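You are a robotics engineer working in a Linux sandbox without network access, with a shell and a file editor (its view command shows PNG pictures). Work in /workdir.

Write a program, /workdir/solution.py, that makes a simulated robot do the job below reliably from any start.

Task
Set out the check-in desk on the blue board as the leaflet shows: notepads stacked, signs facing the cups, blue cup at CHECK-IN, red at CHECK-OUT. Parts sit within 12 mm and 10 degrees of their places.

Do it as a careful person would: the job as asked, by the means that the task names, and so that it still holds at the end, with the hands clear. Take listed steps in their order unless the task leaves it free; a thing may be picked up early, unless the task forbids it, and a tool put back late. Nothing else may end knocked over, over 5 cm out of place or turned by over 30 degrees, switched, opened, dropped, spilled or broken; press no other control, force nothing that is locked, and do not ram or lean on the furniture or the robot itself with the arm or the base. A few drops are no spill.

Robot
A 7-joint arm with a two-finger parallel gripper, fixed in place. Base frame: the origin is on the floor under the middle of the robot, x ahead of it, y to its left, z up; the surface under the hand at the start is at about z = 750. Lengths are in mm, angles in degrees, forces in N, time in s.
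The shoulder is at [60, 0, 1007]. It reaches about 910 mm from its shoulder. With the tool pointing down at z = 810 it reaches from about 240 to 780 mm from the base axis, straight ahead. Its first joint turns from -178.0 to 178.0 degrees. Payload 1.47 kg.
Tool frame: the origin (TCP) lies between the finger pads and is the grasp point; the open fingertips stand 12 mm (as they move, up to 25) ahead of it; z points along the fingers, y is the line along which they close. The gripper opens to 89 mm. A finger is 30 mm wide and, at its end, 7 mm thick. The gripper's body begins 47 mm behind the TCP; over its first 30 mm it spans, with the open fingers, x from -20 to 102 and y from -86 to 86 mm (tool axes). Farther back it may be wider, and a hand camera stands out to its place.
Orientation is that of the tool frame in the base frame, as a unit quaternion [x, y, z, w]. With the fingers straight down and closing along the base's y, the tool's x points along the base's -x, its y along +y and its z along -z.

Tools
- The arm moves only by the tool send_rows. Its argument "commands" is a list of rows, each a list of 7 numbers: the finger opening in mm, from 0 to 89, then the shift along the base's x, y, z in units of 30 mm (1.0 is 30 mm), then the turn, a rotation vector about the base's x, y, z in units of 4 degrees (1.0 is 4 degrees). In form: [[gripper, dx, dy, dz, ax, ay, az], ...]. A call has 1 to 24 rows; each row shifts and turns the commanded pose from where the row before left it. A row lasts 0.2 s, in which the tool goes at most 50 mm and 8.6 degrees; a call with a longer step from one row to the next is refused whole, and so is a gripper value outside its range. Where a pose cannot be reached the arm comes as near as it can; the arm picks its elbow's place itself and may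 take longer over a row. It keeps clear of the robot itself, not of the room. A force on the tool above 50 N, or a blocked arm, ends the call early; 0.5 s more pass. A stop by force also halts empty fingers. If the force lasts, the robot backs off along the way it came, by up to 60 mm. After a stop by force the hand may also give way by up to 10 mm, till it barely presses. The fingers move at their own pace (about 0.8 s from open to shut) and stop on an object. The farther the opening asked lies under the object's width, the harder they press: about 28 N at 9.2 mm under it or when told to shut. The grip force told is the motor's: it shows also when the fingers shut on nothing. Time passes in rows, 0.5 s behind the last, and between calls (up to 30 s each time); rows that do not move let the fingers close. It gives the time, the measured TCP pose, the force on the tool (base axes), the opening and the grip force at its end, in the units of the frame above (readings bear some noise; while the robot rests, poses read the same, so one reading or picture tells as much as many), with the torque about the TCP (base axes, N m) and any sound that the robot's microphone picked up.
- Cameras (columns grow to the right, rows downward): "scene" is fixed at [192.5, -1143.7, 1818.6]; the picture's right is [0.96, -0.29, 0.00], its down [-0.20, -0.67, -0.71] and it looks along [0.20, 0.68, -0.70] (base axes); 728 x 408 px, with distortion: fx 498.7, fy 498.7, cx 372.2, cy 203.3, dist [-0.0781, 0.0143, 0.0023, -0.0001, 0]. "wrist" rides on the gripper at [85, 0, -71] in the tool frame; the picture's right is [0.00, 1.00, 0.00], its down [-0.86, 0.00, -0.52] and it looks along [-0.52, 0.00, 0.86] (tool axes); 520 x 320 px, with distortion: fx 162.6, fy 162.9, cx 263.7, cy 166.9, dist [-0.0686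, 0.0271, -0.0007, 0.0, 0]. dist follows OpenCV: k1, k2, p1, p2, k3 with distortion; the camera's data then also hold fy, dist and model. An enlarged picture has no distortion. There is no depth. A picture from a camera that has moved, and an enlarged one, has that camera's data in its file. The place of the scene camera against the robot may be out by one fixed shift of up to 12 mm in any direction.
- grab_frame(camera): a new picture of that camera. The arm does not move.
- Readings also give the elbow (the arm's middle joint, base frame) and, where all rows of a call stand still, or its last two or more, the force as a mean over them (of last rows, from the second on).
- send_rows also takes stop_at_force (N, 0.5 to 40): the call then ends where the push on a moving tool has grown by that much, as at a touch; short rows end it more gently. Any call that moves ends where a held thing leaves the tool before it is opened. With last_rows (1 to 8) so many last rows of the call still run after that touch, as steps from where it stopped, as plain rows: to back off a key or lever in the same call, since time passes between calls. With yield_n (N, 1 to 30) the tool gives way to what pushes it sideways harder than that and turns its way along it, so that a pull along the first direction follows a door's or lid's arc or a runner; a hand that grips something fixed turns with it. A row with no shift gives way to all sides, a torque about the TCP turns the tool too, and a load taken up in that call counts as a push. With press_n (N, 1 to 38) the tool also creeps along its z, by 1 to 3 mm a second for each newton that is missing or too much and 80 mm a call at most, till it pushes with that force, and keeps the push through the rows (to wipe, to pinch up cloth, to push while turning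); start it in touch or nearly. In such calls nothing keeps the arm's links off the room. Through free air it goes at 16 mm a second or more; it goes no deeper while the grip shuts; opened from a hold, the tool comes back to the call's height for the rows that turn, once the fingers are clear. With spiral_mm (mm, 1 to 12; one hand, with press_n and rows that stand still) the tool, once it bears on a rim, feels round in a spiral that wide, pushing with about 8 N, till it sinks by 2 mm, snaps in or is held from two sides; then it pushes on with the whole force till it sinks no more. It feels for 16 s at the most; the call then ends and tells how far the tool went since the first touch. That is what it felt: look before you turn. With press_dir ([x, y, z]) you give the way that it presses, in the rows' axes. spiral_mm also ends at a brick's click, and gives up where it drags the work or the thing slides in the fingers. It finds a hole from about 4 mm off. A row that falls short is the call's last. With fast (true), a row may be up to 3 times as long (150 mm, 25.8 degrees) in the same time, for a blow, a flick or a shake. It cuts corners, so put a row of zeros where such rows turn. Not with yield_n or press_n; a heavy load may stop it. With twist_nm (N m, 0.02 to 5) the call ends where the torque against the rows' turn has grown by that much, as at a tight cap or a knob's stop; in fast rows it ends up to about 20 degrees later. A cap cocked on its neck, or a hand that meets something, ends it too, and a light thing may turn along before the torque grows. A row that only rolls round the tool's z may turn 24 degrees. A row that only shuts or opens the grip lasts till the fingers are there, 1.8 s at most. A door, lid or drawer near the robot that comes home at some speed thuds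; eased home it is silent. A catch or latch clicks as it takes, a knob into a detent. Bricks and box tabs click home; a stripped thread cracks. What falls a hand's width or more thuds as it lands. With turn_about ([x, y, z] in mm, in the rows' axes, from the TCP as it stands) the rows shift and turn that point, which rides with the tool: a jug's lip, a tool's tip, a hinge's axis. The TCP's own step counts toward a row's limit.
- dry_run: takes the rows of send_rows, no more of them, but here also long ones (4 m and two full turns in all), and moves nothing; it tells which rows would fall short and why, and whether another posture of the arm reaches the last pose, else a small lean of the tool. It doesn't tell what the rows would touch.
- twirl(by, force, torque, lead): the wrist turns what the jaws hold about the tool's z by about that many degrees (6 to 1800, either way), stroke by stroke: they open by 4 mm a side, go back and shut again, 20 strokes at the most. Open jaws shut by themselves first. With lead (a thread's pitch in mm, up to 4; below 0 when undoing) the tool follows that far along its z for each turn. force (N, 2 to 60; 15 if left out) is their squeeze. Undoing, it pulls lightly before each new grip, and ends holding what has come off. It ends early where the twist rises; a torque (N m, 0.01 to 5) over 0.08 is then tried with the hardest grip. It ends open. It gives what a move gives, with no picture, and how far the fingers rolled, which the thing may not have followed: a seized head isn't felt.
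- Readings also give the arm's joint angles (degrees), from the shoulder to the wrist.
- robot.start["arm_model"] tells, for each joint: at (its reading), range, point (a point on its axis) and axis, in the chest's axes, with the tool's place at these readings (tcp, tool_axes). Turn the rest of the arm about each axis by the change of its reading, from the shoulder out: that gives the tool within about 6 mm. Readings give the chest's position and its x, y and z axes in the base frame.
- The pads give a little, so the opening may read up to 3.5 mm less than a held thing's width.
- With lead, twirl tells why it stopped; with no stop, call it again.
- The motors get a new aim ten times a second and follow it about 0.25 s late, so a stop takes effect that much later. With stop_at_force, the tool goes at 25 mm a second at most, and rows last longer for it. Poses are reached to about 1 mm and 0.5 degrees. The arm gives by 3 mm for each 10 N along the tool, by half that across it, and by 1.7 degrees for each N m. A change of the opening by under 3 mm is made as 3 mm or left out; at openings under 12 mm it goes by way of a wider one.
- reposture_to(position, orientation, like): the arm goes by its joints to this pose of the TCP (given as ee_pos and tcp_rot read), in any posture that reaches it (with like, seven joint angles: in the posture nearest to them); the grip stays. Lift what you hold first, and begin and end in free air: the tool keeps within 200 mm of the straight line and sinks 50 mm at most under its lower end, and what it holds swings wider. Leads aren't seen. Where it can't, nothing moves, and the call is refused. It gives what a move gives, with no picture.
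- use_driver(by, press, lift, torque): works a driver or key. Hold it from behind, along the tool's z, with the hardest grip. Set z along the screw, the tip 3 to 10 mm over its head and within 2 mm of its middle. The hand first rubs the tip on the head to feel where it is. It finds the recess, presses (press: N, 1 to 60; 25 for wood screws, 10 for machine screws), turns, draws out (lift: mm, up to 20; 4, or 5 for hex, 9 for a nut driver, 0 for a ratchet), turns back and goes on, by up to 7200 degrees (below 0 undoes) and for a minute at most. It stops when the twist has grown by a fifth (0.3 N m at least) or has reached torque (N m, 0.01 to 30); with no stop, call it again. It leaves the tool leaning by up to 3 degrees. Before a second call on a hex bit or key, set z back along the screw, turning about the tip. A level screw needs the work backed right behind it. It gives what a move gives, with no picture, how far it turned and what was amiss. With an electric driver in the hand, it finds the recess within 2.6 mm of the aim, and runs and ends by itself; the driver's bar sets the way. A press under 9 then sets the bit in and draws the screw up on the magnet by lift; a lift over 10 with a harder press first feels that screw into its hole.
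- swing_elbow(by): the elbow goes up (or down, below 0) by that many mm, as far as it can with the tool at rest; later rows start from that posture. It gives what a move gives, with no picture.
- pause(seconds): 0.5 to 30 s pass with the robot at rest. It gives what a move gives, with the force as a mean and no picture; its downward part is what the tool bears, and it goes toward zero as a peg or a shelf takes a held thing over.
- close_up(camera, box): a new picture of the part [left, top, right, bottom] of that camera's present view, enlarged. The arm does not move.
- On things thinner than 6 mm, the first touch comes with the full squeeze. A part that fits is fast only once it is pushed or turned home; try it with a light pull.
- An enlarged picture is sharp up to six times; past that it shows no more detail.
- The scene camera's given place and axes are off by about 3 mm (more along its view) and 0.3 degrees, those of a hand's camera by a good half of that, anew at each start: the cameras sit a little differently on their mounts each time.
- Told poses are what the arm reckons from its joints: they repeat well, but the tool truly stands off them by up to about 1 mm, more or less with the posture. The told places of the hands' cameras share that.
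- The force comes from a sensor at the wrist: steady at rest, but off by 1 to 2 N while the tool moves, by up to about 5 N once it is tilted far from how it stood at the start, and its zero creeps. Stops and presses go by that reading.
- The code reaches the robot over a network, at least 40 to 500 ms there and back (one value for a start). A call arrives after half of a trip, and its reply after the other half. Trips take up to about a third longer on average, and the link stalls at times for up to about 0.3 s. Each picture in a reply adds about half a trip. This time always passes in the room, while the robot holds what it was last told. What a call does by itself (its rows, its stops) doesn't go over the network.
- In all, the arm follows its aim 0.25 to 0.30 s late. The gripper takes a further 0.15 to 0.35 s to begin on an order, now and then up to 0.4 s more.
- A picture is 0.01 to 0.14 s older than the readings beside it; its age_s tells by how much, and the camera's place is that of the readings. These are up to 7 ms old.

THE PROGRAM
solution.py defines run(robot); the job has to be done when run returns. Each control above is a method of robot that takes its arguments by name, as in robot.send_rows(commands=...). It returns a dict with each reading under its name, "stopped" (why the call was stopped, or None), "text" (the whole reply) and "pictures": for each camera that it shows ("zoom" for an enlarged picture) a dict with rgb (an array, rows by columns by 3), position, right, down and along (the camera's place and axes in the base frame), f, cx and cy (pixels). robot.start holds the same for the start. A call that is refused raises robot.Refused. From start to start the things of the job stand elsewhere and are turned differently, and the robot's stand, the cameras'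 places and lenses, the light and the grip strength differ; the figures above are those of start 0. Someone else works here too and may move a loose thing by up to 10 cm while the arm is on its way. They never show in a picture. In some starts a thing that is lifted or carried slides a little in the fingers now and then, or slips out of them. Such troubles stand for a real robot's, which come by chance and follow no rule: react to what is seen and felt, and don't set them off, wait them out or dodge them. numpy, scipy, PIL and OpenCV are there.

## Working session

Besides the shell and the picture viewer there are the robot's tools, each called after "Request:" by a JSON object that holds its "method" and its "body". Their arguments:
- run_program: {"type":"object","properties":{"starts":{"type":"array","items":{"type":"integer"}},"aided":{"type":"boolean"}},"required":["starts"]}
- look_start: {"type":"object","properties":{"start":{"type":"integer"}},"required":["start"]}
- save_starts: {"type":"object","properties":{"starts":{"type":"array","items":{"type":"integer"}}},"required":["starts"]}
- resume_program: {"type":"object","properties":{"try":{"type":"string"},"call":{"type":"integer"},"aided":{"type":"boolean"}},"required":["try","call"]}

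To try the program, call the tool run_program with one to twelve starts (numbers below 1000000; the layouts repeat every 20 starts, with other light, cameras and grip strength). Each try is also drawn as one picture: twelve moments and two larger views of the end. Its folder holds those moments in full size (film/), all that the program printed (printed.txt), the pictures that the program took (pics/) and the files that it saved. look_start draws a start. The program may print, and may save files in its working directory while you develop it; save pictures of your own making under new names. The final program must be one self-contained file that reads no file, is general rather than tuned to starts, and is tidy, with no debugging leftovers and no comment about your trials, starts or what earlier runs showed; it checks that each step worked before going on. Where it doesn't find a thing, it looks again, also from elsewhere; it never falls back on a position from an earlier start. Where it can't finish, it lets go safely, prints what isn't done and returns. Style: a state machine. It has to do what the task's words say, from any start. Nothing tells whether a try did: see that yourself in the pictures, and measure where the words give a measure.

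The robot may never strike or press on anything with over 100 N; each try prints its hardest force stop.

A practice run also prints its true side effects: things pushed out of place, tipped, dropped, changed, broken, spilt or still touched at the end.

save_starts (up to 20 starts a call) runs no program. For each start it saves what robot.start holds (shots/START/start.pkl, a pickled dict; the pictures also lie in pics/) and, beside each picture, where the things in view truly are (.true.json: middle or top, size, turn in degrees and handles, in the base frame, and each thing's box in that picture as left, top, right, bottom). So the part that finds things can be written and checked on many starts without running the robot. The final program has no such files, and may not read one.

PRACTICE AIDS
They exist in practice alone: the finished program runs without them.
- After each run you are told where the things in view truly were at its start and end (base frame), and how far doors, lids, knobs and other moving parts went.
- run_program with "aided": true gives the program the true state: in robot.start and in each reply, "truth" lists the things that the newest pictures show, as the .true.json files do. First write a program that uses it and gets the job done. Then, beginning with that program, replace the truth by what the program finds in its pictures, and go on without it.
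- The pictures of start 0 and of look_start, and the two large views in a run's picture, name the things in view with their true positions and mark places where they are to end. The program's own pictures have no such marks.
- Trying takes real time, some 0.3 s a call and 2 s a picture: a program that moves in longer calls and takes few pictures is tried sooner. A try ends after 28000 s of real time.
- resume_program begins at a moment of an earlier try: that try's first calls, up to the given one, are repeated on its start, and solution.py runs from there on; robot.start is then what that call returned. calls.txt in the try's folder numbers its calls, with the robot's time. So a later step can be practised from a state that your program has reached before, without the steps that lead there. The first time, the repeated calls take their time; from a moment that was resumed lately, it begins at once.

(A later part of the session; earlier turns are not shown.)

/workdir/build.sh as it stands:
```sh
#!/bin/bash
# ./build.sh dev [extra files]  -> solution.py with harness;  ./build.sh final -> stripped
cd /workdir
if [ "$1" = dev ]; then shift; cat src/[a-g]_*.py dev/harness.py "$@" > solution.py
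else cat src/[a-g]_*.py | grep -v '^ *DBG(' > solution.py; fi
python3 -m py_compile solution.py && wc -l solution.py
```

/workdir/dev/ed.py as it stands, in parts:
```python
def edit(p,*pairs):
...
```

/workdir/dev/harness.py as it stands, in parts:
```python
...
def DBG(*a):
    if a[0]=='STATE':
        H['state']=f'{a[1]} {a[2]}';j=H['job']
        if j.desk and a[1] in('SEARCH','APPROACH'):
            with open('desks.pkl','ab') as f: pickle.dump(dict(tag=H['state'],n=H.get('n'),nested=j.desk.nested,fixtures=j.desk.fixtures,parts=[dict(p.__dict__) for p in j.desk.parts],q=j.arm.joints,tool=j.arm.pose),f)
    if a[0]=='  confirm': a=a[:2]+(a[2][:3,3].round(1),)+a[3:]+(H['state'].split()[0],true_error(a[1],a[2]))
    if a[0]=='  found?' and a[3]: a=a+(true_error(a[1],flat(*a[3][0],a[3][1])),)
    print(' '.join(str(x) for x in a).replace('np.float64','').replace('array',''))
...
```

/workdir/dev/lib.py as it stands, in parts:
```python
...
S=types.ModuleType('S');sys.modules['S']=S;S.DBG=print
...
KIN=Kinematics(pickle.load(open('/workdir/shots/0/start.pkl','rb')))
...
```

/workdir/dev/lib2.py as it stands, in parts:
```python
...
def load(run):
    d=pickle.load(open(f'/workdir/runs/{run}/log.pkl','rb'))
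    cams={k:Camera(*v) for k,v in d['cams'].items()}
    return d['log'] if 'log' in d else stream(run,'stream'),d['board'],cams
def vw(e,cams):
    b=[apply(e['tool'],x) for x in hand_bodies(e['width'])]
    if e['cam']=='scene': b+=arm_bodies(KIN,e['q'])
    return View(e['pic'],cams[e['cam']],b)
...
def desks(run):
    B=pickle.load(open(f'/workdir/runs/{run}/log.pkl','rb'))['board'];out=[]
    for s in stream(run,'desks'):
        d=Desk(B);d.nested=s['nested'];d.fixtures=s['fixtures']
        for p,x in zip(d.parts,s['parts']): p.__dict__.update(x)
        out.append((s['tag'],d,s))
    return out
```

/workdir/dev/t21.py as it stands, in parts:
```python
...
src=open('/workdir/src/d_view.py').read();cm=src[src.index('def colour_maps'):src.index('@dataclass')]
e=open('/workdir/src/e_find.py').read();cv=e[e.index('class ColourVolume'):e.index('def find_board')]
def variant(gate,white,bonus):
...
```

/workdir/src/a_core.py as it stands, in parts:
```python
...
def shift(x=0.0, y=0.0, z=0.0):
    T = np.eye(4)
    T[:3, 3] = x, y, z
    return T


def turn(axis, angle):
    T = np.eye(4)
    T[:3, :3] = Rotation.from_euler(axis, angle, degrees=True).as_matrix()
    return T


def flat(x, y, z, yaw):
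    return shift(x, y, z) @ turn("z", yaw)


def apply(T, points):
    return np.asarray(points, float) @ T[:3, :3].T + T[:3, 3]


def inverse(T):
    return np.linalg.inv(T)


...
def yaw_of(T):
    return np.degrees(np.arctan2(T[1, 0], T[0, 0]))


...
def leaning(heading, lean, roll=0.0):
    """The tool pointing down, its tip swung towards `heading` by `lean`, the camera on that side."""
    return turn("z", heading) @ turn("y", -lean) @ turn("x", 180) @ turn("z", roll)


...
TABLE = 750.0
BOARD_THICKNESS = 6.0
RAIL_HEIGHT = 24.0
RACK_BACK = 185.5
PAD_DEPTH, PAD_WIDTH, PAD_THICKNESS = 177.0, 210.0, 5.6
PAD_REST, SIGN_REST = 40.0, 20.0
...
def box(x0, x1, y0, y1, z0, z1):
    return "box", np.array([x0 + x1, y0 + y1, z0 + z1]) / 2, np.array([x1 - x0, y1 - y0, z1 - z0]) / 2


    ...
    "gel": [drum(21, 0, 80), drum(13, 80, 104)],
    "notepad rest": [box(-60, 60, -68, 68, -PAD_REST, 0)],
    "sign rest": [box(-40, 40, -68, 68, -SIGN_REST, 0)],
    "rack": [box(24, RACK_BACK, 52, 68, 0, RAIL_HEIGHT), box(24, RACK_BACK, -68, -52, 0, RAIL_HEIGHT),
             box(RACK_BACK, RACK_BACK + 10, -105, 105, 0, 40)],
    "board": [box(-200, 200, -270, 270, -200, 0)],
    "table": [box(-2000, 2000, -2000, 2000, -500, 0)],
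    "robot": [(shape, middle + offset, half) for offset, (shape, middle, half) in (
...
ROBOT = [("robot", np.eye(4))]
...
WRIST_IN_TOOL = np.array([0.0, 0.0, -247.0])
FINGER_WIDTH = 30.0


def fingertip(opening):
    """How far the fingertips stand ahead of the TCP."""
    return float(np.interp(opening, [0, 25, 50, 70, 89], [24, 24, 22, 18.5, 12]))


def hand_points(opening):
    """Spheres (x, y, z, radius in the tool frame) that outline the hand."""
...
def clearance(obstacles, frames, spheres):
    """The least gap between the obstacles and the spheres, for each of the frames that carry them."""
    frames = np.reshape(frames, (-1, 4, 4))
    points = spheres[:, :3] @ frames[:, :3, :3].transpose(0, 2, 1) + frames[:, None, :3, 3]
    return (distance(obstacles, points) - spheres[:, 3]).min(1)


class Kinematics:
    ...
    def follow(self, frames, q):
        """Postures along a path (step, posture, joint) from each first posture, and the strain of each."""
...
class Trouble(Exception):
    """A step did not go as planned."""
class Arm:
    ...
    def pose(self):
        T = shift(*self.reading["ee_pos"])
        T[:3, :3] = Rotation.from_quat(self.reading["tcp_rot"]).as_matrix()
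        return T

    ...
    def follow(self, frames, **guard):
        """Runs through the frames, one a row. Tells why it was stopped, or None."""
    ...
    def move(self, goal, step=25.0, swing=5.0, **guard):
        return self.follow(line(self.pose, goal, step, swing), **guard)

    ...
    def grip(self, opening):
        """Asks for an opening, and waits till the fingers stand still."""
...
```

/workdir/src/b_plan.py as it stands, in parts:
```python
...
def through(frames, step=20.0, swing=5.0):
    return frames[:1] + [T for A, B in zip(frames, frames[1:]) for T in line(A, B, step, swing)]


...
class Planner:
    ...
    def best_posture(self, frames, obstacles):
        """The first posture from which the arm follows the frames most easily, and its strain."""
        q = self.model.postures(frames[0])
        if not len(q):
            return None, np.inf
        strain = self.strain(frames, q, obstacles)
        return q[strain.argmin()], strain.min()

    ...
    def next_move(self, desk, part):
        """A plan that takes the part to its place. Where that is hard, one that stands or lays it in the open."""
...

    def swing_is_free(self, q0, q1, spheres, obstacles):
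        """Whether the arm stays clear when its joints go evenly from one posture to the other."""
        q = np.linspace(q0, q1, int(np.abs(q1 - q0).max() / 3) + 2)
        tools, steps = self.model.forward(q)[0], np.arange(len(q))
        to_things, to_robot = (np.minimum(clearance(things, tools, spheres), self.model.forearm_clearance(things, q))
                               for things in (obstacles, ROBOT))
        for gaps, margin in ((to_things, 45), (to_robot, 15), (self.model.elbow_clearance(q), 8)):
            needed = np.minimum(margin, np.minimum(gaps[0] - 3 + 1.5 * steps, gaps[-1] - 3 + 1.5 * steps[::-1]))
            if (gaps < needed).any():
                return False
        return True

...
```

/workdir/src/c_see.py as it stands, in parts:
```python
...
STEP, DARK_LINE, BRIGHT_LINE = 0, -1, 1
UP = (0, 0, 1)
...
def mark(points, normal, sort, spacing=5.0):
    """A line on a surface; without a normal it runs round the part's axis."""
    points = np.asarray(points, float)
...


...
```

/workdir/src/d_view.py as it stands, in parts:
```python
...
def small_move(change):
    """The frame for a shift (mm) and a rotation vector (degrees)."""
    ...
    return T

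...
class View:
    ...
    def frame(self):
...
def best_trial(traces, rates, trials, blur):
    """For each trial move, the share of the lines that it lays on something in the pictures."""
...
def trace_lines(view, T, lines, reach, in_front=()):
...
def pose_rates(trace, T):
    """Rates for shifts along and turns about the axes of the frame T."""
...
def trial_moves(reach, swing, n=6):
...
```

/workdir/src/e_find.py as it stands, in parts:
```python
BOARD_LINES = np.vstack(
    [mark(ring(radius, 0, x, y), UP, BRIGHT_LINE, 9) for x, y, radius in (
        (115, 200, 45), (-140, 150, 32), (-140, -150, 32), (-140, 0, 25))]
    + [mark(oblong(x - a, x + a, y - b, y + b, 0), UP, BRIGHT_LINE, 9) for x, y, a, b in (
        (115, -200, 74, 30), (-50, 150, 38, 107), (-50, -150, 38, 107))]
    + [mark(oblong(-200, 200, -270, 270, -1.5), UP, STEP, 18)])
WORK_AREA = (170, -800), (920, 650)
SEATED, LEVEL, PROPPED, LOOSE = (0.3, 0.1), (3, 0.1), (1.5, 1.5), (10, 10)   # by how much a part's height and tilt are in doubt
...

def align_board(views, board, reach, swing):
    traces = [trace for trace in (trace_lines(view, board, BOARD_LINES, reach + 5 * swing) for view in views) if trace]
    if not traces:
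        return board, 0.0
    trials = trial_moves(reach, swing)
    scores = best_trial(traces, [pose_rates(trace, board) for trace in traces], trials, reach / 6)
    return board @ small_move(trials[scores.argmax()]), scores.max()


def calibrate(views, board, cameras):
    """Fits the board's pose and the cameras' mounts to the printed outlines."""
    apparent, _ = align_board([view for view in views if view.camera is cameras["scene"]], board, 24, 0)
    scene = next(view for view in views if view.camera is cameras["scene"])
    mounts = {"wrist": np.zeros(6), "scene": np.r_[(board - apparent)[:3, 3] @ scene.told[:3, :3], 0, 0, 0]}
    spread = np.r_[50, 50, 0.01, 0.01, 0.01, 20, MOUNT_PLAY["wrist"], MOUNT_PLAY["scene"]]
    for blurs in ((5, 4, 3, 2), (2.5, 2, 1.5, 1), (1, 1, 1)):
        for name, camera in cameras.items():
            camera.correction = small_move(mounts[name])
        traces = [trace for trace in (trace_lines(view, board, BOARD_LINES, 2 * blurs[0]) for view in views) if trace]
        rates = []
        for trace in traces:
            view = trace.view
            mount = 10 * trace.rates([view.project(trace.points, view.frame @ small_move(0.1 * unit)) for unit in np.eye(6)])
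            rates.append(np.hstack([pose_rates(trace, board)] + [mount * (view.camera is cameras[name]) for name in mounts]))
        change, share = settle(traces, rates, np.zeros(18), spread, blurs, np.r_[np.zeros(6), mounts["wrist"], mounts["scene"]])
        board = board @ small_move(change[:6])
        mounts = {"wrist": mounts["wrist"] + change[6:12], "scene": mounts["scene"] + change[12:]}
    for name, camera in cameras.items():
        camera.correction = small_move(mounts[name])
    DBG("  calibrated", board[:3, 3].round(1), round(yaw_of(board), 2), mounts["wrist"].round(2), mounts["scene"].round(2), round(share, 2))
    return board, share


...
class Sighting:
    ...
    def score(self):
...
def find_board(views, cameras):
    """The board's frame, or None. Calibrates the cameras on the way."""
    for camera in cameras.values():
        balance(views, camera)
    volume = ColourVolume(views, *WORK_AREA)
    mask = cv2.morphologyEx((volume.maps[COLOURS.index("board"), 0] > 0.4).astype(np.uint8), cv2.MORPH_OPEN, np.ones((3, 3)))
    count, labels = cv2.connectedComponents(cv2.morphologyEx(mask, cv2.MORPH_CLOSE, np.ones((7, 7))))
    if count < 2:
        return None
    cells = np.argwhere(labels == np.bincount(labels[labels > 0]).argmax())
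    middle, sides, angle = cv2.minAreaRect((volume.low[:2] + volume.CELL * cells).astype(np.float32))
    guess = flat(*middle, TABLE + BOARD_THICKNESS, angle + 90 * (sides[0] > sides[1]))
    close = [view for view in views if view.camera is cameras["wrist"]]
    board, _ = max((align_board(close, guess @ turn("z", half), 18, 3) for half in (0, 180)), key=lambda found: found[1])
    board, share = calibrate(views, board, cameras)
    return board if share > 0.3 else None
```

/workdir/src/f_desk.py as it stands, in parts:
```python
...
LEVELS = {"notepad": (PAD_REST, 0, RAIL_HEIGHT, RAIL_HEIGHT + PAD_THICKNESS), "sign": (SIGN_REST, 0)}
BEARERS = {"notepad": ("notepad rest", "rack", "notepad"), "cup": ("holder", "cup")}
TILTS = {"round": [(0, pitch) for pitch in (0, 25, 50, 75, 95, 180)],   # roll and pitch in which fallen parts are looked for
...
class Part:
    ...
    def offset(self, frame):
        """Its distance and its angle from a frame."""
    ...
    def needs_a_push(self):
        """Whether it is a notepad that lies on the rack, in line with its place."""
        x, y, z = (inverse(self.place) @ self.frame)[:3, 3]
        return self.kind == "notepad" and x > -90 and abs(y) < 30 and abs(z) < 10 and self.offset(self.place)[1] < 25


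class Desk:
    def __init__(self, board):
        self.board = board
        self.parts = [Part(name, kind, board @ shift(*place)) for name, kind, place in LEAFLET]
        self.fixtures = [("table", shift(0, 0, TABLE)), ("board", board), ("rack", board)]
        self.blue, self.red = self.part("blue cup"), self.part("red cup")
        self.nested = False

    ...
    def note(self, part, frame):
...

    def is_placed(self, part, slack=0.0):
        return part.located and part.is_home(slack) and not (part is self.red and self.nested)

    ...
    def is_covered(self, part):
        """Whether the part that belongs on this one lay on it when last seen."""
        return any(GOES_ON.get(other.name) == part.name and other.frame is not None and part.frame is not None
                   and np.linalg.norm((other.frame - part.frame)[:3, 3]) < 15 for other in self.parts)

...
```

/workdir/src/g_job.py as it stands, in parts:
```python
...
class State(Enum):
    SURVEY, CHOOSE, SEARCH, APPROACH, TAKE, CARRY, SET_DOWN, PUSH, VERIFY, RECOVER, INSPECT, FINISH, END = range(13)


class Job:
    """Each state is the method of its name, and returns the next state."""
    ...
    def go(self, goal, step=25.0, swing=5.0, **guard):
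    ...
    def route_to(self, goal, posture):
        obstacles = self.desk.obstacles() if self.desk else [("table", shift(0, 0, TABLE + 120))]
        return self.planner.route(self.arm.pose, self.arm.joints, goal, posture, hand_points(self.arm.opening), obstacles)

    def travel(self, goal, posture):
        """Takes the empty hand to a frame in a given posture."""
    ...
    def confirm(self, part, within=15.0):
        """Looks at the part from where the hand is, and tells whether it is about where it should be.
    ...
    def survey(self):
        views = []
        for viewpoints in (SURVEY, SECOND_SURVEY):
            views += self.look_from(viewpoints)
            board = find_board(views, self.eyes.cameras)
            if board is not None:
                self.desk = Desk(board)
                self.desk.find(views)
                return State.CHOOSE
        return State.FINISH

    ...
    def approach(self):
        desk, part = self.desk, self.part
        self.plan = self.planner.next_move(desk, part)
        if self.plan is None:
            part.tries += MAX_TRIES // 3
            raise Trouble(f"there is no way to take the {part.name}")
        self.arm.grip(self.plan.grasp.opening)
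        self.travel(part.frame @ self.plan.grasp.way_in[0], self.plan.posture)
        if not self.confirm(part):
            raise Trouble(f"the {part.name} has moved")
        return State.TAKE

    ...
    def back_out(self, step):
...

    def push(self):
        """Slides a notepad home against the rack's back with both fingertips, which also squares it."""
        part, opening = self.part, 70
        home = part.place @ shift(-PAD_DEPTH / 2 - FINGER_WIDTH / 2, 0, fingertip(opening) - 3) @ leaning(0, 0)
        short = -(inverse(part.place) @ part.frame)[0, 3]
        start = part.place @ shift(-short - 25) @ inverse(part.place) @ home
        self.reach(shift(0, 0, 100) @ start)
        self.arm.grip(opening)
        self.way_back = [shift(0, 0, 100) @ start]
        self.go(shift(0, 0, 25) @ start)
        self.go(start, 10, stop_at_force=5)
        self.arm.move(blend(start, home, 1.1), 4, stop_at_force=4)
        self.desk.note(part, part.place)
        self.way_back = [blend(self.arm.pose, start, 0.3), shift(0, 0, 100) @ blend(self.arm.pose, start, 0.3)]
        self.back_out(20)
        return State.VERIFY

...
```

View /workdir/dev/m.png

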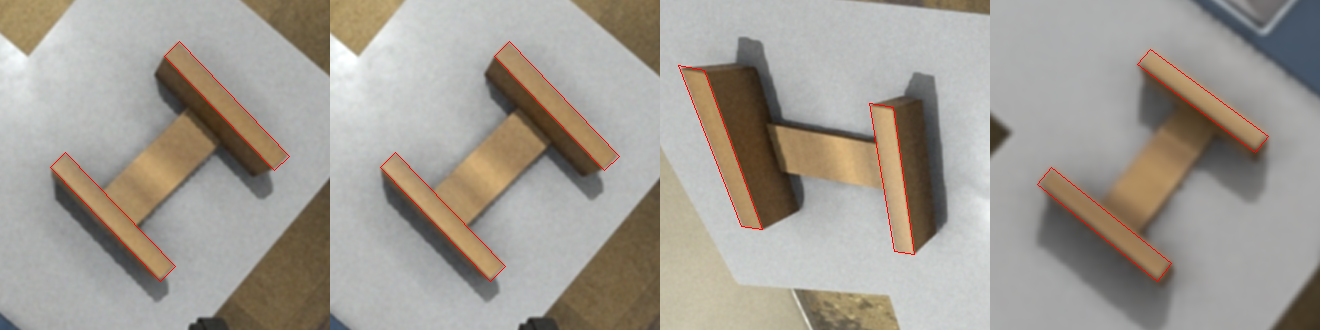

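```bash
cd /workdir; cat > /tmp/e.py <<'E'
import sys;sys.path.insert(0,'dev')
from ed import edit
edit('src/a_core.py',
('''    "notepad rest": [box(-60, 60, -68, 68, -PAD_REST, 0)],''',
 '''    "notepad rest": [box(-60, 60, 52, 68, -PAD_REST, 0), box(-60, 60, -68, -52, -PAD_REST, 0),
                     box(-22, 22, -52, 52, -PAD_REST, 8 - PAD_REST)],'''),
('''box(24, RACK_BACK, 52, 68, 0, RAIL_HEIGHT), box(24, RACK_BACK, -68''','''box(RACK_FRONT, RACK_BACK, 52, 68, 0, RAIL_HEIGHT), box(RACK_FRONT, RACK_BACK, -68'''),
('RACK_BACK = 185.5\n','RACK_FRONT, RACK_BACK = 24.0, 185.5\n'),
('''    "table": [box(-2000, 2000, -2000, 2000, -500, 0)],''','''    "table": [box(0, 3000, -2000, 2000, -500, 0)],   # from its near edge on'''),
('''FINGER_WIDTH = 30.0
''','''FINGER_WIDTH = 30.0
SPREAD = 70.0   # the opening with which two fingertips push or drag a notepad
'''),
)
edit('src/b_plan.py',
('''    def swing_is_free(self''','''    def drag(self, desk, pad, way):
        """The tool's frames for dragging a notepad along a way, from the hovering place on, and the posture to begin in.

        The fingertips bear where it is held up: on the low side of one that leans, else a little beyond its middle."""
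        level = flat(*pad.frame[:3, 3], yaw_of(pad.frame))
        downhill = np.degrees(np.arctan2(pad.frame[1, 2], pad.frame[0, 2]))
        spot = apply(turn("z", downhill - yaw_of(level)), (45, 0, 0)) if pad.fallen else (30, 15, 0)
        obstacles, ways = desk.obstacles([pad]), []
        for heading in downhill + np.arange(0, 360, 180 if pad.fallen else 30):
            tool = shift(*apply(pad.frame @ shift(0, 0, PAD_THICKNESS), spot)) @ leaning(heading, 0) @ shift(0, 0, -fingertip(SPREAD))
            tools = [shift(0, 0, 80) @ tool, tool] + [flat(*T[:2, 3], level[2, 3], yaw_of(T)) @ inverse(level) @ tool for T in way]
            posture, strain = self.best_posture(through(tools), obstacles)
            if strain < 100 and clearance(obstacles + ROBOT, through(tools), hand_points(SPREAD)).min() > 0:
                ways.append((strain, tools, posture))
        if not ways:
            raise Trouble(f"there is no way to drag the {pad.name}")
        return min(ways, key=lambda way: way[0])[1:]

    def swing_is_free(self'''))
edit('src/e_find.py',
('''WORK_AREA =''','''EDGE_LINE = mark([(0, -500, 0), (0, 500, 0)], UP, STEP, 12)
WORK_AREA ='''),
('''def align_board(views, board, reach, swing):
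    traces = [trace for trace in (trace_lines(view, board, BOARD_LINES, reach + 5 * swing) for view in views) if trace]
    if not traces:
        return board, 0.0
    trials = trial_moves(reach, swing)
    scores = best_trial(traces, [pose_rates(trace, board) for trace in traces], trials, reach / 6)
    return board @ small_move(trials[scores.argmax()]), scores.max()
''','''def align(views, lines, T, reach, swing):
    """The frame near T in which lines on the desk lie best on the pictures, and its score."""
    traces = [trace for trace in (trace_lines(view, T, lines, reach + 5 * swing) for view in views) if trace]
    if not traces:
        return T, 0.0
    trials = trial_moves(reach, swing)
    scores = best_trial(traces, [pose_rates(trace, T) for trace in traces], trials, reach / 6)
    return T @ small_move(trials[scores.argmax()]), scores.max()
'''),
('align_board([view for view in views if view.camera is cameras["scene"]], board, 24, 0)','align([view for view in views if view.camera is cameras["scene"]], BOARD_LINES, board, 24, 0)'),
('align_board(close, guess @','align(close, BOARD_LINES, guess @'),
('''    return board if share > 0.3 else None
''','''    return board if share > 0.3 else None


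def find_edge(views, board):
    """A frame on the desk's near edge, which runs along the front of the board."""
    edge = board @ shift(-250, 0, -BOARD_THICKNESS)
    for reach in (36, 6):
        edge, _ = align(views, EDGE_LINE, edge, reach, 0)
    DBG("  edge", edge[:3, 3].round(1))
    return edge
'''))
edit('src/f_desk.py',
('''BEARERS = {"notepad": ("notepad rest", "rack", "notepad"),''','''BEARERS = {"notepad": ("notepad",),'''),
('''        return self.kind == "notepad" and x > -90 and abs(y) < 30 and abs(z) < 10 and self.offset(self.place)[1] < 25''',
 '''        return self.kind == "notepad" and not self.fallen and x > -70 and max(abs(y), abs(z)) < 8 and self.offset(self.place)[1] < 25'''),
('''    def __init__(self, board):
        self.board = board
''','''    def __init__(self, board, edge):
        self.board, self.edge = board, edge
'''),
('[("table", shift(0, 0, TABLE)), ("board"','[("table", edge), ("board"'),
('''    def is_placed(self''','''    def dragging_way(self, pad):
        """The frames through which to drag a notepad that cannot be pinched where it lies.

        On the rack it goes into line with its place. Elsewhere it goes to the free front of the board, and once it
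        lies flat, to the corner away from the mast and part way over the desk's edge."""
        x, y, _ = apply(inverse(self.board), pad.frame[:3, 3])
        if x > RACK_FRONT and abs(y) < 100:
            return [pad.place @ shift(-20)]
        clear = flat(*apply(self.board, (-120, np.clip(y, -200, 200), 0)), yaw_of(pad.frame))
        jutting = apply(inverse(self.board), self.edge[:3, 3])[0] + PAD_DEPTH / 2 - 39
        return [clear] if pad.fallen else [clear] + [self.board @ shift(x, -230) for x in (-120, jutting)]

    def is_placed(self'''),
('''                   and np.linalg.norm((other.frame - part.frame)[:3, 3]) < 15 for other''','''                   and np.linalg.norm((other.frame - part.frame)[:3, 3]) < (PAD_DEPTH if part.kind == "notepad" else 15)
                   for other'''),
)
edit('src/g_job.py',
('SET_DOWN, PUSH, VERIFY, RECOVER, INSPECT, FINISH, END = range(13)','SET_DOWN, DRAG, PUSH, VERIFY, RECOVER, INSPECT, FINISH, END = range(14)'),
('[("table", shift(0, 0, TABLE + 120))]','[("table", shift(-1000, 0, TABLE + 120))]'),
('self.desk = Desk(board)','self.desk = Desk(board, find_edge(views, board))'),
('''        if self.plan is None:
            part.tries''','''        if self.plan is None and part.kind == "notepad":
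            return State.DRAG
        if self.plan is None:
            part.tries'''),
('''    def push(self):''','''    def drag(self):
        """Moves a notepad that has fallen by bearing on it with both fingertips."""
        part, way = self.part, self.desk.dragging_way(self.part)
        (hover, touch, *tools), posture = self.planner.drag(self.desk, part, way)
        self.arm.grip(SPREAD)
        self.travel(hover, posture)
        if not self.confirm(part):
            raise Trouble(f"the {part.name} has moved")
        self.way_back = [hover]
        self.go(shift(0, 0, 30) @ touch)
        if not self.arm.move(shift(0, 0, -10) @ touch, 4, stop_at_force=3):
            raise Trouble(f"the fingers did not touch the {part.name}")
        higher = shift(0, 0, self.arm.pose[2, 3] - touch[2, 3])
        self.arm.follow(through([higher @ T for T in [touch] + tools], 6, 2), press_n=5)
        self.desk.note(part, way[-1])
        self.way_back = [shift(0, 0, 80) @ self.arm.pose]
        self.back_out(20)
        return State.VERIFY

    def push(self):'''),
('''        part, opening = self.part, 70
        home = part.place @ shift(-PAD_DEPTH / 2 - FINGER_WIDTH / 2, 0, fingertip(opening) - 3)''','''        part = self.part
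        home = part.place @ shift(-PAD_DEPTH / 2 - FINGER_WIDTH / 2, 0, fingertip(SPREAD) - 3)'''),
('''        self.arm.grip(opening)
        self.way_back = [shift(0, 0, 100) @ start]''','''        self.arm.grip(SPREAD)
        self.way_back = [shift(0, 0, 100) @ start]'''),
)
edit('dev/lib2.py',("d=Desk(B);d.nested=s['nested'];d.fixtures=s['fixtures']","d=Desk(B,B@shift(-240,0,-6));d.nested=s['nested'];d.fixtures[3:]=s['fixtures'][3:]"))
E
python3 /tmp/e.py; grep -n "Desk(" dev/*.py | grep -v "^dev/t[0-9]\.py" | cut -c1-140
cd dev; cat > t52.py <<'E'
from lib2 import *
S.DBG=print
P=Planner(KIN)
for run in sys.argv[1:]:
    log,B,cams=load(run)
    vs=[vw(e,cams) for e in log if e['tag'].startswith('SURVEY')]
    E=find_edge(vs,B);print(run,B[:3,3].round())
    for name in ('lower notepad','upper notepad'):
        d=[x for x in desks(run) if x[0]=='APPROACH '+name][0][1];p=d.part(name)
        P.next_move(d,p)
        p.taken=True;d.note(p,B@flat(-60,100,0,20));way=d.dragging_way(p)
        tools,q=P.drag(d,p,way);print('   drag',q.round(),way[-1][:3,3].round())
        d.note(p,way[-1]);P.next_move(d,p)
E
OMP_NUM_THREADS=1 python3 t52.py 029_start151 029_start141 029_start140 023_start120 2>&1 | cut -c1-200; grep -l "turned\|x" /dev/null; grep -h calibrated ../runs/02[03]_*/printed.txt | cut -c1-50 | sort | uniq | head -20
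```

```text
dev/lib2.py:24:        d=Desk(B,B@shift(-240,0,-6));d.nested=s['nested'];d.fixtures[3:]=s['fixtures'][3:]
dev/t10.py:23:    desk=Desk(B);desk.find(V);report(desk,things(L[:20]),'start');t2=time.time()
dev/t12.py:7:    L=log(d);B=true_board(L);desk=Desk(B);T={}
dev/t16.py:4:    d=Desk(c['B']);part=d.part(c['name']);d.nested=c['name']=='blue cup'
dev/t19.py:5:    th=things(es);d=Desk(B);S.DBG=lambda *a:None;rec={}
dev/t20.py:5:    th=things(es);d=Desk(B);vol=ColourVolume(views,*WORK_AREA);part=d.part('CHECK-IN sign');G=[T for k,T,t in th if k=='CHECK-I
dev/t21.py:14:        variant(*v);views=[vw(e,cams) for e in es];d=Desk(B);vol=S.ColourVolume(views,*WORK_AREA);r=[]
dev/t26.py:4:th=things(es);d=Desk(B);S.DBG=lambda *a:None
dev/t46.py:5:        d=Desk(c['board']);d.nested=c['nested'];d.fixtures=c['fixtures']
  edge [205.  -41.9 750. ]
029_start151 [445.   0. 756.]
  plan 56 56 (9.5, 3.9, 33, [0.88, 0.47, -0.0], [-81.0, 4.0, 3.0], [-99.0, 37.0, 0.0, 106.0, 51.0, 90.0, -48.0], [542.0, 0.0, 780.0])
   drag [ 20. -10.  -0. 147.  -0.  43.  16.] [ 255. -230.  756.]
  plan 48 48 (9.7, 3.9, 33, [0.88, 0.47, -0.0], [-81.0, 4.0, 3.0], [-111.0, 23.0, 0.0, 140.0, 36.0, 82.0, -67.0], [542.0, 0.0, 780.0])
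  plan 56 52 (11.5, 7.2, 33, [0.79, -0.62, -0.0], [-82.0, -5.0, 3.0], [95.0, 40.0, -1.0, 103.0, -44.0, 96.0, 47.0], [542.0, 0.0, 786.0])
   drag [ 20. -10.  -0. 147.  -0.  43.  16.] [ 255. -230.  756.]
  plan 48 44 (11.6, 7.2, 33, [0.79, 0.62, -0.0], [-82.0, 5.0, 3.0], [-107.0, 27.0, -0.0, 134.0, 30.0, 87.0, -64.0], [542.0, 0.0, 786.0])
  edge [205.1 -92.8 750.1]
029_start141 [445. -51. 756.]
  plan 56 56 (7.0, 3.9, 33, [0.88, 0.47, -0.0], [-81.0, 4.0, 3.0], [-98.0, 31.0, 0.0, 118.0, 62.0, 81.0, -48.0], [542.0, -51.0, 780.0])
   drag [ 12. -12.   0. 149.   0.  43.  18.] [ 254. -281.  756.]
  plan 56 56 (7.2, 3.9, 33, [0.88, 0.47, -0.0], [-81.0, 4.0, 3.0], [-109.0, 28.0, 0.0, 130.0, 37.0, 85.0, -63.0], [542.0, -51.0, 780.0])
  plan 56 56 (13.7, 7.2, 33, [0.79, -0.62, -0.0], [-82.0, -5.0, 3.0], [97.0, 39.0, -1.0, 105.0, -43.0, 97.0, 48.0], [542.0, -51.0, 786.0])
   drag [ 12. -12.   0. 149.   0.  43.  18.] [ 254. -281.  756.]
  plan 56 56 (8.6, 3.9, 33, [0.88, 0.47, -0.0], [-81.0, 4.0, 3.0], [-109.0, 28.0, 0.0, 130.0, 37.0, 85.0, -63.0], [542.0, -51.0, 786.0])
  edge [ 204.1 -141.2  750. ]
029_start140 [444. -99. 756.]
  plan 56 56 (4.9, 1.1, 33, [0.97, 0.26, -0.0], [-81.0, 2.0, 3.0], [-98.0, 43.0, 0.0, 95.0, 59.0, 85.0, -44.0], [541.0, -99.0, 780.0])
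   drag [  4. -14.   0. 151.   0.  43.   8.] [ 254. -329.  756.]
  plan 56 56 (5.0, 1.1, 33, [0.97, 0.26, -0.0], [-81.0, 2.0, 3.0], [-111.0, 27.0, 0.0, 130.0, 48.0, 81.0, -65.0], [541.0, -99.0, 780.0])
  plan 56 56 (16.4, 3.9, 33, [0.88, -0.47, -0.0], [-81.0, -4.0, 3.0], [98.0, 29.0, -1.0, 121.0, -42.0, 90.0, 56.0], [541.0, -99.0, 786.0])
   drag [  4. -14.   0. 151.   0.  43.   8.] [ 254. -329.  756.]
  plan 56 56 (6.3, 1.1, 33, [0.97, 0.26, -0.0], [-81.0, 2.0, 3.0], [-111.0, 27.0, 0.0, 130.0, 48.0, 81.0, -65.0], [541.0, -99.0, 786.0])
  edge [ 204.2 -142.8  750. ]
023_start120 [ 444. -101.  756.]
  plan 56 56 (4.8, 1.1, 33, [0.97, 0.26, -0.0], [-81.0, 2.0, 3.0], [-98.0, 43.0, 0.0, 95.0, 59.0, 85.0, -44.0], [541.0, -101.0, 780.0])
   drag [  4. -14.   0. 151.   0.  43.  33.] [ 253. -331.  756.]
  plan 56 56 (4.9, 1.1, 33, [0.97, 0.26, -0.0], [-81.0, 2.0, 3.0], [-111.0, 27.0, 0.0, 130.0, 48.0, 81.0, -65.0], [541.0, -101.0, 780.0])
  plan 56 56 (15.9, 3.9, 33, [0.88, -0.47, -0.0], [-81.0, -4.0, 3.0], [98.0, 28.0, -1.0, 121.0, -42.0, 90.0, 56.0], [541.0, -101.0, 786.0])
   drag [  4. -14.   0. 151.   0.  43.  33.] [ 253. -331.  756.]
  plan 56 56 (6.2, 1.1, 33, [0.97, 0.26, -0.0], [-81.0, 2.0, 3.0], [-111.0, 27.0, 0.0, 130.0, 48.0, 81.0, -65.0], [541.0, -101.0, 786.0])
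  calibrated [ 443.5 -101.4  756. ] -0.25 [-1.92  
  calibrated [ 444.1 -100.7  756. ] -0.06 [ 0.1   
  calibrated [ 444.3 -101.1  756. ] -0.09 [-0.7   
  calibrated [ 444.4 -100.3  756. ] -0.04 [-1.22 -
  calibrated [ 444.4 -100.5  756. ] -0.04 [ 0.63  
  calibrated [ 445.  -100.2  756. ] -0.01 [ 1.67 -
  calibrated [ 445.  -200.2  756. ] -0.05 [ 1.22  
  calibrated [ 445.3 -100.7  756. ] -0.16 [-2.52  
  calibrated [444.1  -0.7 756. ] -0.08 [ 0.97  0.5
  calibrated [444.3 -99.  756. ] 0.01 [ 0.51  0.81
  calibrated [444.5  -0.2 756. ] -0.06 [-0.48  1.1
  calibrated [444.6 -50.1 756. ] -0.05 [-2.33  1.5
  calibrated [444.9   0.5 756. ] -0.05 [-0.04  0.3
  calibrated [444.9 -50.3 756. ] -0.01 [ 0.59  0.6
  calibrated [445.3 -50.4 756. ] -0.05 [ 0.87  1.1
  calibrated [445.3 -51.  756. ] -0.08 [ 0.98  1.7
  calibrated [445.4 -99.2 756. ] 0.03 [-1.59  0.  
  calibrated [445.5  -0.2 756. ] -0.07 [-0.27  1.7
  calibrated [445.8 -98.6 756. ] 0.01 [ 1.74  0.05
  calibrated [445.8 -99.2 756. ] 0.16 [ 0.54  2.25
```

```bash
cd /workdir; cat > dev/drop_p.py <<'E'
def CHOOSE_DROPS(rng): return ['lower notepad','upper notepad']
_choose=Job.choose
def _choose2(job):
    s=_choose(job)
    if s is State.APPROACH and job.part.kind not in('pot','eraser','notepad'):
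        return State.FINISH
    return s
Job.choose=_choose2
E
sed -i 's/Desk(B)/Desk(B,B@shift(-240,0,-6))/; s/Desk(c\[.board.\])/Desk(c["board"],c["board"]@shift(-240,0,-6))/' dev/t12.py dev/t19.py dev/t46.py; ./build.sh dev dev/drop.py dev/drop_p.py
```

```text
2115 solution.py
```

Request:
{"method": "run_program", "body": {"starts": [152,153,154,155,156,157], "aided": true}}

```text
start 152: the program ran to its end; ended at 719 s after 419 calls; force stops 0; side effects: none; picture: runs/030_start152/film.png
truly, at the start (base frame, mm): mesh pen pot middle [497.0, -548.0, 800.0], turned -91.0 degrees; whiteboard eraser middle [523.0, 154.0, 769.0], turned 11.0 degrees; yellow notepad middle [340.0, 229.0, 792.0], turned -87.0 degrees; yellow notepad middle [342.0, -604.0, 792.0], turned -88.0 degrees; hand gel middle [738.0, -390.0, 802.0], turned -68.0 degrees; check-in sign middle [717.0, -565.0, 770.0], turned -176.0 degrees; check-out sign middle [718.0, 153.0, 770.0], turned -3.0 degrees; cup holder middle [728.0, -147.0, 765.0], turned -110.0 degrees; blue paper cup middle [735.0, -26.0, 790.0], turned -96.0 degrees; cup holder middle [740.0, -255.0, 765.0], turned -109.0 degrees; red paper cup middle [735.0, -26.0, 798.0], turned -96.0 degrees; desk board middle [445.0, -200.0, 773.0], turned -90.0 degrees; right notepad cover middle [342.0, -604.0, 795.0], turned to -0.0 degrees (shut 0.0, open 182.0)
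truly, at the end (base frame, mm): mesh pen pot middle [561.0, 1.0, 806.0], turned -36.0 degrees; whiteboard eraser middle [561.0, -401.0, 775.0], turned 0.0 degrees; yellow notepad middle [331.0, 22.0, 781.0], turned -89.0 degrees; yellow notepad middle [342.0, -604.0, 792.0], turned -88.0 degrees; hand gel middle [738.0, -390.0, 802.0], turned -68.0 degrees; check-in sign middle [717.0, -565.0, 770.0], turned -176.0 degrees; check-out sign middle [718.0, 153.0, 770.0], turned -3.0 degrees; cup holder middle [728.0, -147.0, 765.0], turned -110.0 degrees; blue paper cup middle [735.0, -26.0, 790.0], turned -96.0 degrees; cup holder middle [740.0, -255.0, 765.0], turned -109.0 degrees; red paper cup middle [735.0, -26.0, 798.0], turned -96.0 degrees; left notepad cover middle [331.0, 20.0, 784.0], turned to -0.0 degrees (shut 0.0, open 182.0); notepad rest middle [280.0, 160.0, 770.0], turned -123.0 degrees; desk board middle [445.0, -200.0, 773.0], turned -90.0 degrees
truly, parts that move: right notepad cover turns from 0 (shut) to 182 (open) degrees: -0 at the start, -0 to -0 on the way, -0 at the end; left notepad cover turns from 0 (shut) to 182 (open) degrees: -0 at the start, -0 to -0 on the way, -0 at the end; check-out sign face turns from -55 (shut) to 60 (open) degrees: -0.9 at the start, -0.9 to -0.9 on the way, -0.9 at the end; check-in sign face turns from -55 (shut) to 60 (open) degrees: -0.9 at the start, -0.9 to -0.9 on the way, -0.9 at the end

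start 153: the program ran to its end; ended at 676 s after 454 calls; force stops 0; side effects: none; picture: runs/030_start153/film.png
truly, at the start (base frame, mm): mesh pen pot middle [509.0, -480.0, 800.0], turned -94.0 degrees; whiteboard eraser middle [528.0, 272.0, 769.0], turned -12.0 degrees; yellow notepad middle [327.0, 309.0, 792.0], turned -79.0 degrees; yellow notepad middle [340.0, -535.0, 792.0], turned -89.0 degrees; hand gel middle [722.0, -284.0, 802.0], turned -84.0 degrees; check-in sign middle [711.0, -464.0, 770.0], turned 156.0 degrees; check-out sign middle [732.0, 240.0, 770.0], turned 7.0 degrees; cup holder middle [714.0, -56.0, 765.0], turned -84.0 degrees; blue paper cup middle [711.0, 103.0, 790.0], turned -88.0 degrees; cup holder middle [705.0, -179.0, 765.0], turned -68.0 degrees; red paper cup middle [711.0, 103.0, 798.0], turned -88.0 degrees; left notepad cover middle [327.0, 308.0, 795.0], turned to -0.0 degrees (shut 0.0, open 182.0); notepad rest middle [327.0, 309.0, 770.0], turned -79.0 degrees; check-out sign face middle [734.0, 222.0, 793.0], turned to -0.9 degrees (shut -55.0, open 60.0); sign rest middle [732.0, 240.0, 760.0], turned -174.0 degrees; desk board middle [445.0, -100.0, 773.0], turned -90.0 degrees
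truly, at the end (base frame, mm): mesh pen pot middle [560.0, 99.0, 806.0], turned -35.0 degrees; whiteboard eraser middle [561.0, -300.0, 775.0], turned 0.0 degrees; yellow notepad middle [327.0, 309.0, 792.0], turned -79.0 degrees; yellow notepad middle [354.0, -420.0, 782.0], turned -93.0 degrees; hand gel middle [722.0, -284.0, 802.0], turned -84.0 degrees; check-in sign middle [711.0, -464.0, 770.0], turned 156.0 degrees; check-out sign middle [732.0, 240.0, 770.0], turned 7.0 degrees; cup holder middle [714.0, -56.0, 765.0], turned -84.0 degrees; blue paper cup middle [711.0, 103.0, 790.0], turned -88.0 degrees; cup holder middle [705.0, -179.0, 765.0], turned -68.0 degrees; red paper cup middle [711.0, 103.0, 798.0], turned -88.0 degrees; right notepad cover middle [354.0, -421.0, 785.0], turned to -0.0 degrees (shut 0.0, open 182.0); desk board middle [445.0, -100.0, 773.0], turned -90.0 degrees; notepad rest middle [340.0, -535.0, 770.0], turned -89.0 degrees
truly, parts that move: left notepad cover turns from 0 (shut) to 182 (open) degrees: -0 at the start, -0 to -0 on the way, -0 at the end; check-out sign face turns from -55 (shut) to 60 (open) degrees: -0.9 at the start, -0.9 to -0.9 on the way, -0.9 at the end; right notepad cover turns from 0 (shut) to 182 (open) degrees: -0 at the start, -0 to -0 on the way, -0 at the end; check-in sign face turns from -55 (shut) to 60 (open) degrees: -0.9 at the start, -0.9 to -0.9 on the way, -0.9 at the end

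start 154: the program ran to its end; ended at 386 s after 231 calls; force stops 0; side effects: none; picture: runs/030_start154/film.png
truly, at the start (base frame, mm): mesh pen pot middle [553.0, -374.0, 800.0], turned -102.0 degrees; whiteboard eraser middle [513.0, 380.0, 769.0], turned 0.0 degrees; yellow notepad middle [323.0, 401.0, 792.0], turned -87.0 degrees; yellow notepad middle [357.0, -417.0, 792.0], turned -92.0 degrees; hand gel middle [729.0, -178.0, 802.0], turned -64.0 degrees; check-in sign middle [736.0, -361.0, 770.0], turned 163.0 degrees; check-out sign middle [716.0, 338.0, 770.0], turned -3.0 degrees; cup holder middle [711.0, 82.0, 765.0], turned -106.0 degrees; blue paper cup middle [714.0, 180.0, 790.0], turned -71.0 degrees; cup holder middle [721.0, -51.0, 765.0], turned -107.0 degrees; red paper cup middle [714.0, 180.0, 798.0], turned -71.0 degrees; desk board middle [445.0, 0.0, 773.0], turned -90.0 degrees
truly, at the end (base frame, mm): mesh pen pot middle [562.0, 198.0, 806.0], turned -5.0 degrees; whiteboard eraser middle [561.0, -200.0, 775.0], turned 0.0 degrees; yellow notepad middle [543.0, -6.0, 782.0], turned -90.0 degrees; yellow notepad middle [543.0, 2.0, 788.0], turned -90.0 degrees; hand gel middle [729.0, -178.0, 802.0], turned -64.0 degrees; check-in sign middle [736.0, -361.0, 770.0], turned 163.0 degrees; check-out sign middle [716.0, 338.0, 770.0], turned -3.0 degrees; cup holder middle [711.0, 82.0, 765.0], turned -106.0 degrees; blue paper cup middle [714.0, 180.0, 790.0], turned -71.0 degrees; cup holder middle [721.0, -51.0, 765.0], turned -107.0 degrees; red paper cup middle [714.0, 180.0, 798.0], turned -71.0 degrees; right notepad cover middle [543.0, 1.0, 791.0], turned to -0.0 degrees (shut 0.0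, open 182.0); desk board middle [445.0, 0.0, 773.0], turned -90.0 degrees; left notepad cover middle [543.0, -6.0, 785.0], turned to -0.0 degrees (shut 0.0, open 182.0)
truly, parts that move: left notepad cover turns from 0 (shut) to 182 (open) degrees: -0 at the start, -0 to -0 on the way, -0 at the end; right notepad cover turns from 0 (shut) to 182 (open) degrees: -0 at the start, -0 to -0 on the way, -0 at the end; check-in sign face turns from -55 (shut) to 60 (open) degrees: -0.9 at the start, -0.9 to -0.9 on the way, -0.9 at the end; check-out sign face turns from -55 (shut) to 60 (open) degrees: -0.9 at the start, -0.9 to -0.9 on the way, -0.9 at the end

start 155: the program ran to its end; ended at 471 s after 337 calls; force stops 0; side effects: none; picture: runs/030_start155/film.png
truly, at the start (base frame, mm): mesh pen pot middle [512.0, -408.0, 800.0], turned -73.0 degrees; whiteboard eraser middle [528.0, 296.0, 769.0], turned 4.0 degrees; yellow notepad middle [340.0, 378.0, 792.0], turned -83.0 degrees; yellow notepad middle [335.0, -455.0, 792.0], turned -87.0 degrees; hand gel middle [694.0, -207.0, 802.0], turned -92.0 degrees; check-in sign middle [711.0, -393.0, 770.0], turned -166.0 degrees; check-out sign middle [727.0, 298.0, 770.0], turned 11.0 degrees; cup holder middle [701.0, -8.0, 765.0], turned -90.0 degrees; blue paper cup middle [720.0, 126.0, 790.0], turned -101.0 degrees; cup holder middle [700.0, -119.0, 765.0], turned -85.0 degrees; red paper cup middle [720.0, 126.0, 798.0], turned -101.0 degrees; desk board middle [445.0, -50.0, 773.0], turned -90.0 degrees; left notepad cover middle [341.0, 378.0, 795.0], turned to -0.0 degrees (shut 0.0, open 182.0)
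truly, at the end (base frame, mm): mesh pen pot middle [558.0, 150.0, 806.0], turned -16.0 degrees; whiteboard eraser middle [560.0, -251.0, 775.0], turned 0.0 degrees; yellow notepad middle [695.0, 119.0, 779.0], turned -84.0 degrees; yellow notepad middle [335.0, -455.0, 792.0], turned -87.0 degrees; hand gel middle [694.0, -207.0, 802.0], turned -92.0 degrees; check-in sign middle [711.0, -393.0, 770.0], turned -166.0 degrees; check-out sign middle [727.0, 298.0, 770.0], turned 11.0 degrees; cup holder middle [706.0, -26.0, 765.0], turned -106.0 degrees; blue paper cup middle [792.0, 143.0, 795.0], turned -148.0 degrees; cup holder middle [700.0, -119.0, 765.0], turned -85.0 degrees; red paper cup middle [794.0, 143.0, 803.0], turned -148.0 degrees; left notepad cover middle [696.0, 118.0, 782.0], turned to -0.0 degrees (shut 0.0, open 182.0); check-out sign face middle [730.0, 280.0, 793.0], turned to -0.9 degrees (shut -55.0, open 60.0); sign rest middle [727.0, 298.0, 760.0], turned -170.0 degrees; desk leaflet middle [903.0, -49.0, 883.0], turned -90.0 degrees; desk board middle [445.0, -50.0, 773.0], turned -90.0 degrees
truly, parts that move: left notepad cover turns from 0 (shut) to 182 (open) degrees: -0 at the start, -0 to -0 on the way, -0 at the end; right notepad cover turns from 0 (shut) to 182 (open) degrees: -0 at the start, -0 to -0 on the way, -0 at the end; check-in sign face turns from -55 (shut) to 60 (open) degrees: -0.9 at the start, -0.9 to -0.9 on the way, -0.9 at the end; check-out sign face turns from -55 (shut) to 60 (open) degrees: -0.9 at the start, -0.9 to -0.9 on the way, -0.9 at the end

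start 156: the program ran to its end; ended at 679 s after 444 calls; force stops 0; side effects: none; picture: runs/030_start156/film.png
truly, at the start (base frame, mm): mesh pen pot middle [519.0, -462.0, 800.0], turned -94.0 degrees; whiteboard eraser middle [530.0, 265.0, 769.0], turned 1.0 degrees; yellow notepad middle [321.0, 313.0, 792.0], turned -93.0 degrees; yellow notepad middle [334.0, -505.0, 792.0], turned -92.0 degrees; hand gel middle [738.0, -296.0, 802.0], turned -79.0 degrees; check-in sign middle [741.0, -459.0, 770.0], turned -174.0 degrees; check-out sign middle [719.0, 258.0, 770.0], turned 1.0 degrees; cup holder middle [707.0, -12.0, 765.0], turned -106.0 degrees; blue paper cup middle [716.0, 94.0, 790.0], turned -67.0 degrees; cup holder middle [718.0, -153.0, 765.0], turned -98.0 degrees; red paper cup middle [716.0, 94.0, 798.0], turned -67.0 degrees; desk board middle [445.0, -100.0, 773.0], turned -90.0 degrees; left notepad cover middle [321.0, 312.0, 795.0], turned to -0.0 degrees (shut 0.0, open 182.0); check-out sign face middle [719.0, 240.0, 793.0], turned to -0.9 degrees (shut -55.0, open 60.0); sign rest middle [719.0, 258.0, 760.0], turned 180.0 degrees
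truly, at the end (base frame, mm): mesh pen pot middle [560.0, 102.0, 806.0], turned -37.0 degrees; whiteboard eraser middle [562.0, -300.0, 775.0], turned 0.0 degrees; yellow notepad middle [363.0, 232.0, 789.0], turned -93.0 degrees; yellow notepad middle [334.0, -505.0, 792.0], turned -92.0 degrees; hand gel middle [738.0, -296.0, 802.0], turned -79.0 degrees; check-in sign middle [741.0, -459.0, 770.0], turned -174.0 degrees; check-out sign middle [719.0, 258.0, 770.0], turned 1.0 degrees; cup holder middle [707.0, -12.0, 765.0], turned -106.0 degrees; blue paper cup middle [716.0, 94.0, 790.0], turned -67.0 degrees; cup holder middle [718.0, -153.0, 765.0], turned -98.0 degrees; red paper cup middle [716.0, 94.0, 798.0], turned -67.0 degrees; left notepad cover middle [363.0, 230.0, 792.0], turned to -0.0 degrees (shut 0.0, open 182.0); notepad rest middle [320.0, 313.0, 770.0], turned -93.0 degrees; desk board middle [445.0, -100.0, 773.0], turned -90.0 degrees
truly, parts that move: left notepad cover turns from 0 (shut) to 182 (open) degrees: -0 at the start, -0 to -0 on the way, -0 at the end; check-out sign face turns from -55 (shut) to 60 (open) degrees: -0.9 at the start, -0.9 to -0.9 on the way, -0.9 at the end; right notepad cover turns from 0 (shut) to 182 (open) degrees: -0 at the start, -0 to -0 on the way, -0 at the end; check-in sign face turns from -55 (shut) to 60 (open) degrees: -0.9 at the start, -0.9 to -0.9 on the way, -0.9 at the end

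start 157: the program ran to its end; ended at 735 s after 469 calls; force stops 0; side effects: none; picture: runs/030_start157/film.png
truly, at the start (base frame, mm): mesh pen pot middle [513.0, -469.0, 800.0], turned -86.0 degrees; whiteboard eraser middle [511.0, 242.0, 769.0], turned 19.0 degrees; yellow notepad middle [325.0, 327.0, 792.0], turned -94.0 degrees; yellow notepad middle [331.0, -529.0, 792.0], turned -77.0 degrees; hand gel middle [737.0, -303.0, 802.0], turned -109.0 degrees; check-in sign middle [704.0, -453.0, 770.0], turned -169.0 degrees; check-out sign middle [718.0, 227.0, 770.0], turned 1.0 degrees; cup holder middle [727.0, -34.0, 765.0], turned -114.0 degrees; blue paper cup middle [708.0, 80.0, 790.0], turned -82.0 degrees; cup holder middle [725.0, -155.0, 765.0], turned -111.0 degrees; red paper cup middle [708.0, 80.0, 798.0], turned -82.0 degrees; desk board middle [445.0, -100.0, 773.0], turned -90.0 degrees; left notepad cover middle [325.0, 326.0, 795.0], turned to -0.0 degrees (shut 0.0, open 182.0); check-out sign face middle [718.0, 209.0, 793.0], turned to -0.9 degrees (shut -55.0, open 60.0); sign rest middle [718.0, 227.0, 760.0], turned 180.0 degrees
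truly, at the end (base frame, mm): mesh pen pot middle [560.0, 98.0, 806.0], turned -28.0 degrees; whiteboard eraser middle [563.0, -300.0, 775.0], turned 0.0 degrees; yellow notepad middle [325.0, 327.0, 792.0], turned -94.0 degrees; yellow notepad middle [363.0, -302.0, 758.0], turned -93.0 degrees; hand gel middle [737.0, -303.0, 802.0], turned -109.0 degrees; check-in sign middle [704.0, -453.0, 770.0], turned -169.0 degrees; check-out sign middle [718.0, 227.0, 770.0], turned 1.0 degrees; cup holder middle [727.0, -34.0, 765.0], turned -114.0 degrees; blue paper cup middle [708.0, 80.0, 790.0], turned -82.0 degrees; cup holder middle [725.0, -155.0, 765.0], turned -111.0 degrees; red paper cup middle [708.0, 80.0, 798.0], turned -82.0 degrees; right notepad cover middle [363.0, -303.0, 761.0], turned to -0.0 degrees (shut 0.0, open 182.0); notepad rest middle [331.0, -529.0, 770.0], turned -77.0 degrees; desk board middle [445.0, -100.0, 773.0], turned -90.0 degrees
truly, parts that move: left notepad cover turns from 0 (shut) to 182 (open) degrees: -0 at the start, -0 to -0 on the way, -0 at the end; check-out sign face turns from -55 (shut) to 60 (open) degrees: -0.9 at the start, -0.9 to -0.9 on the way, -0.9 at the end; right notepad cover turns from 0 (shut) to 182 (open) degrees: -0 at the start, -0 to -0 on the way, -0 at the end; check-in sign face turns from -55 (shut) to 60 (open) degrees: -0.9 at the start, -0.9 to -0.9 on the way, -0.9 at the end
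```

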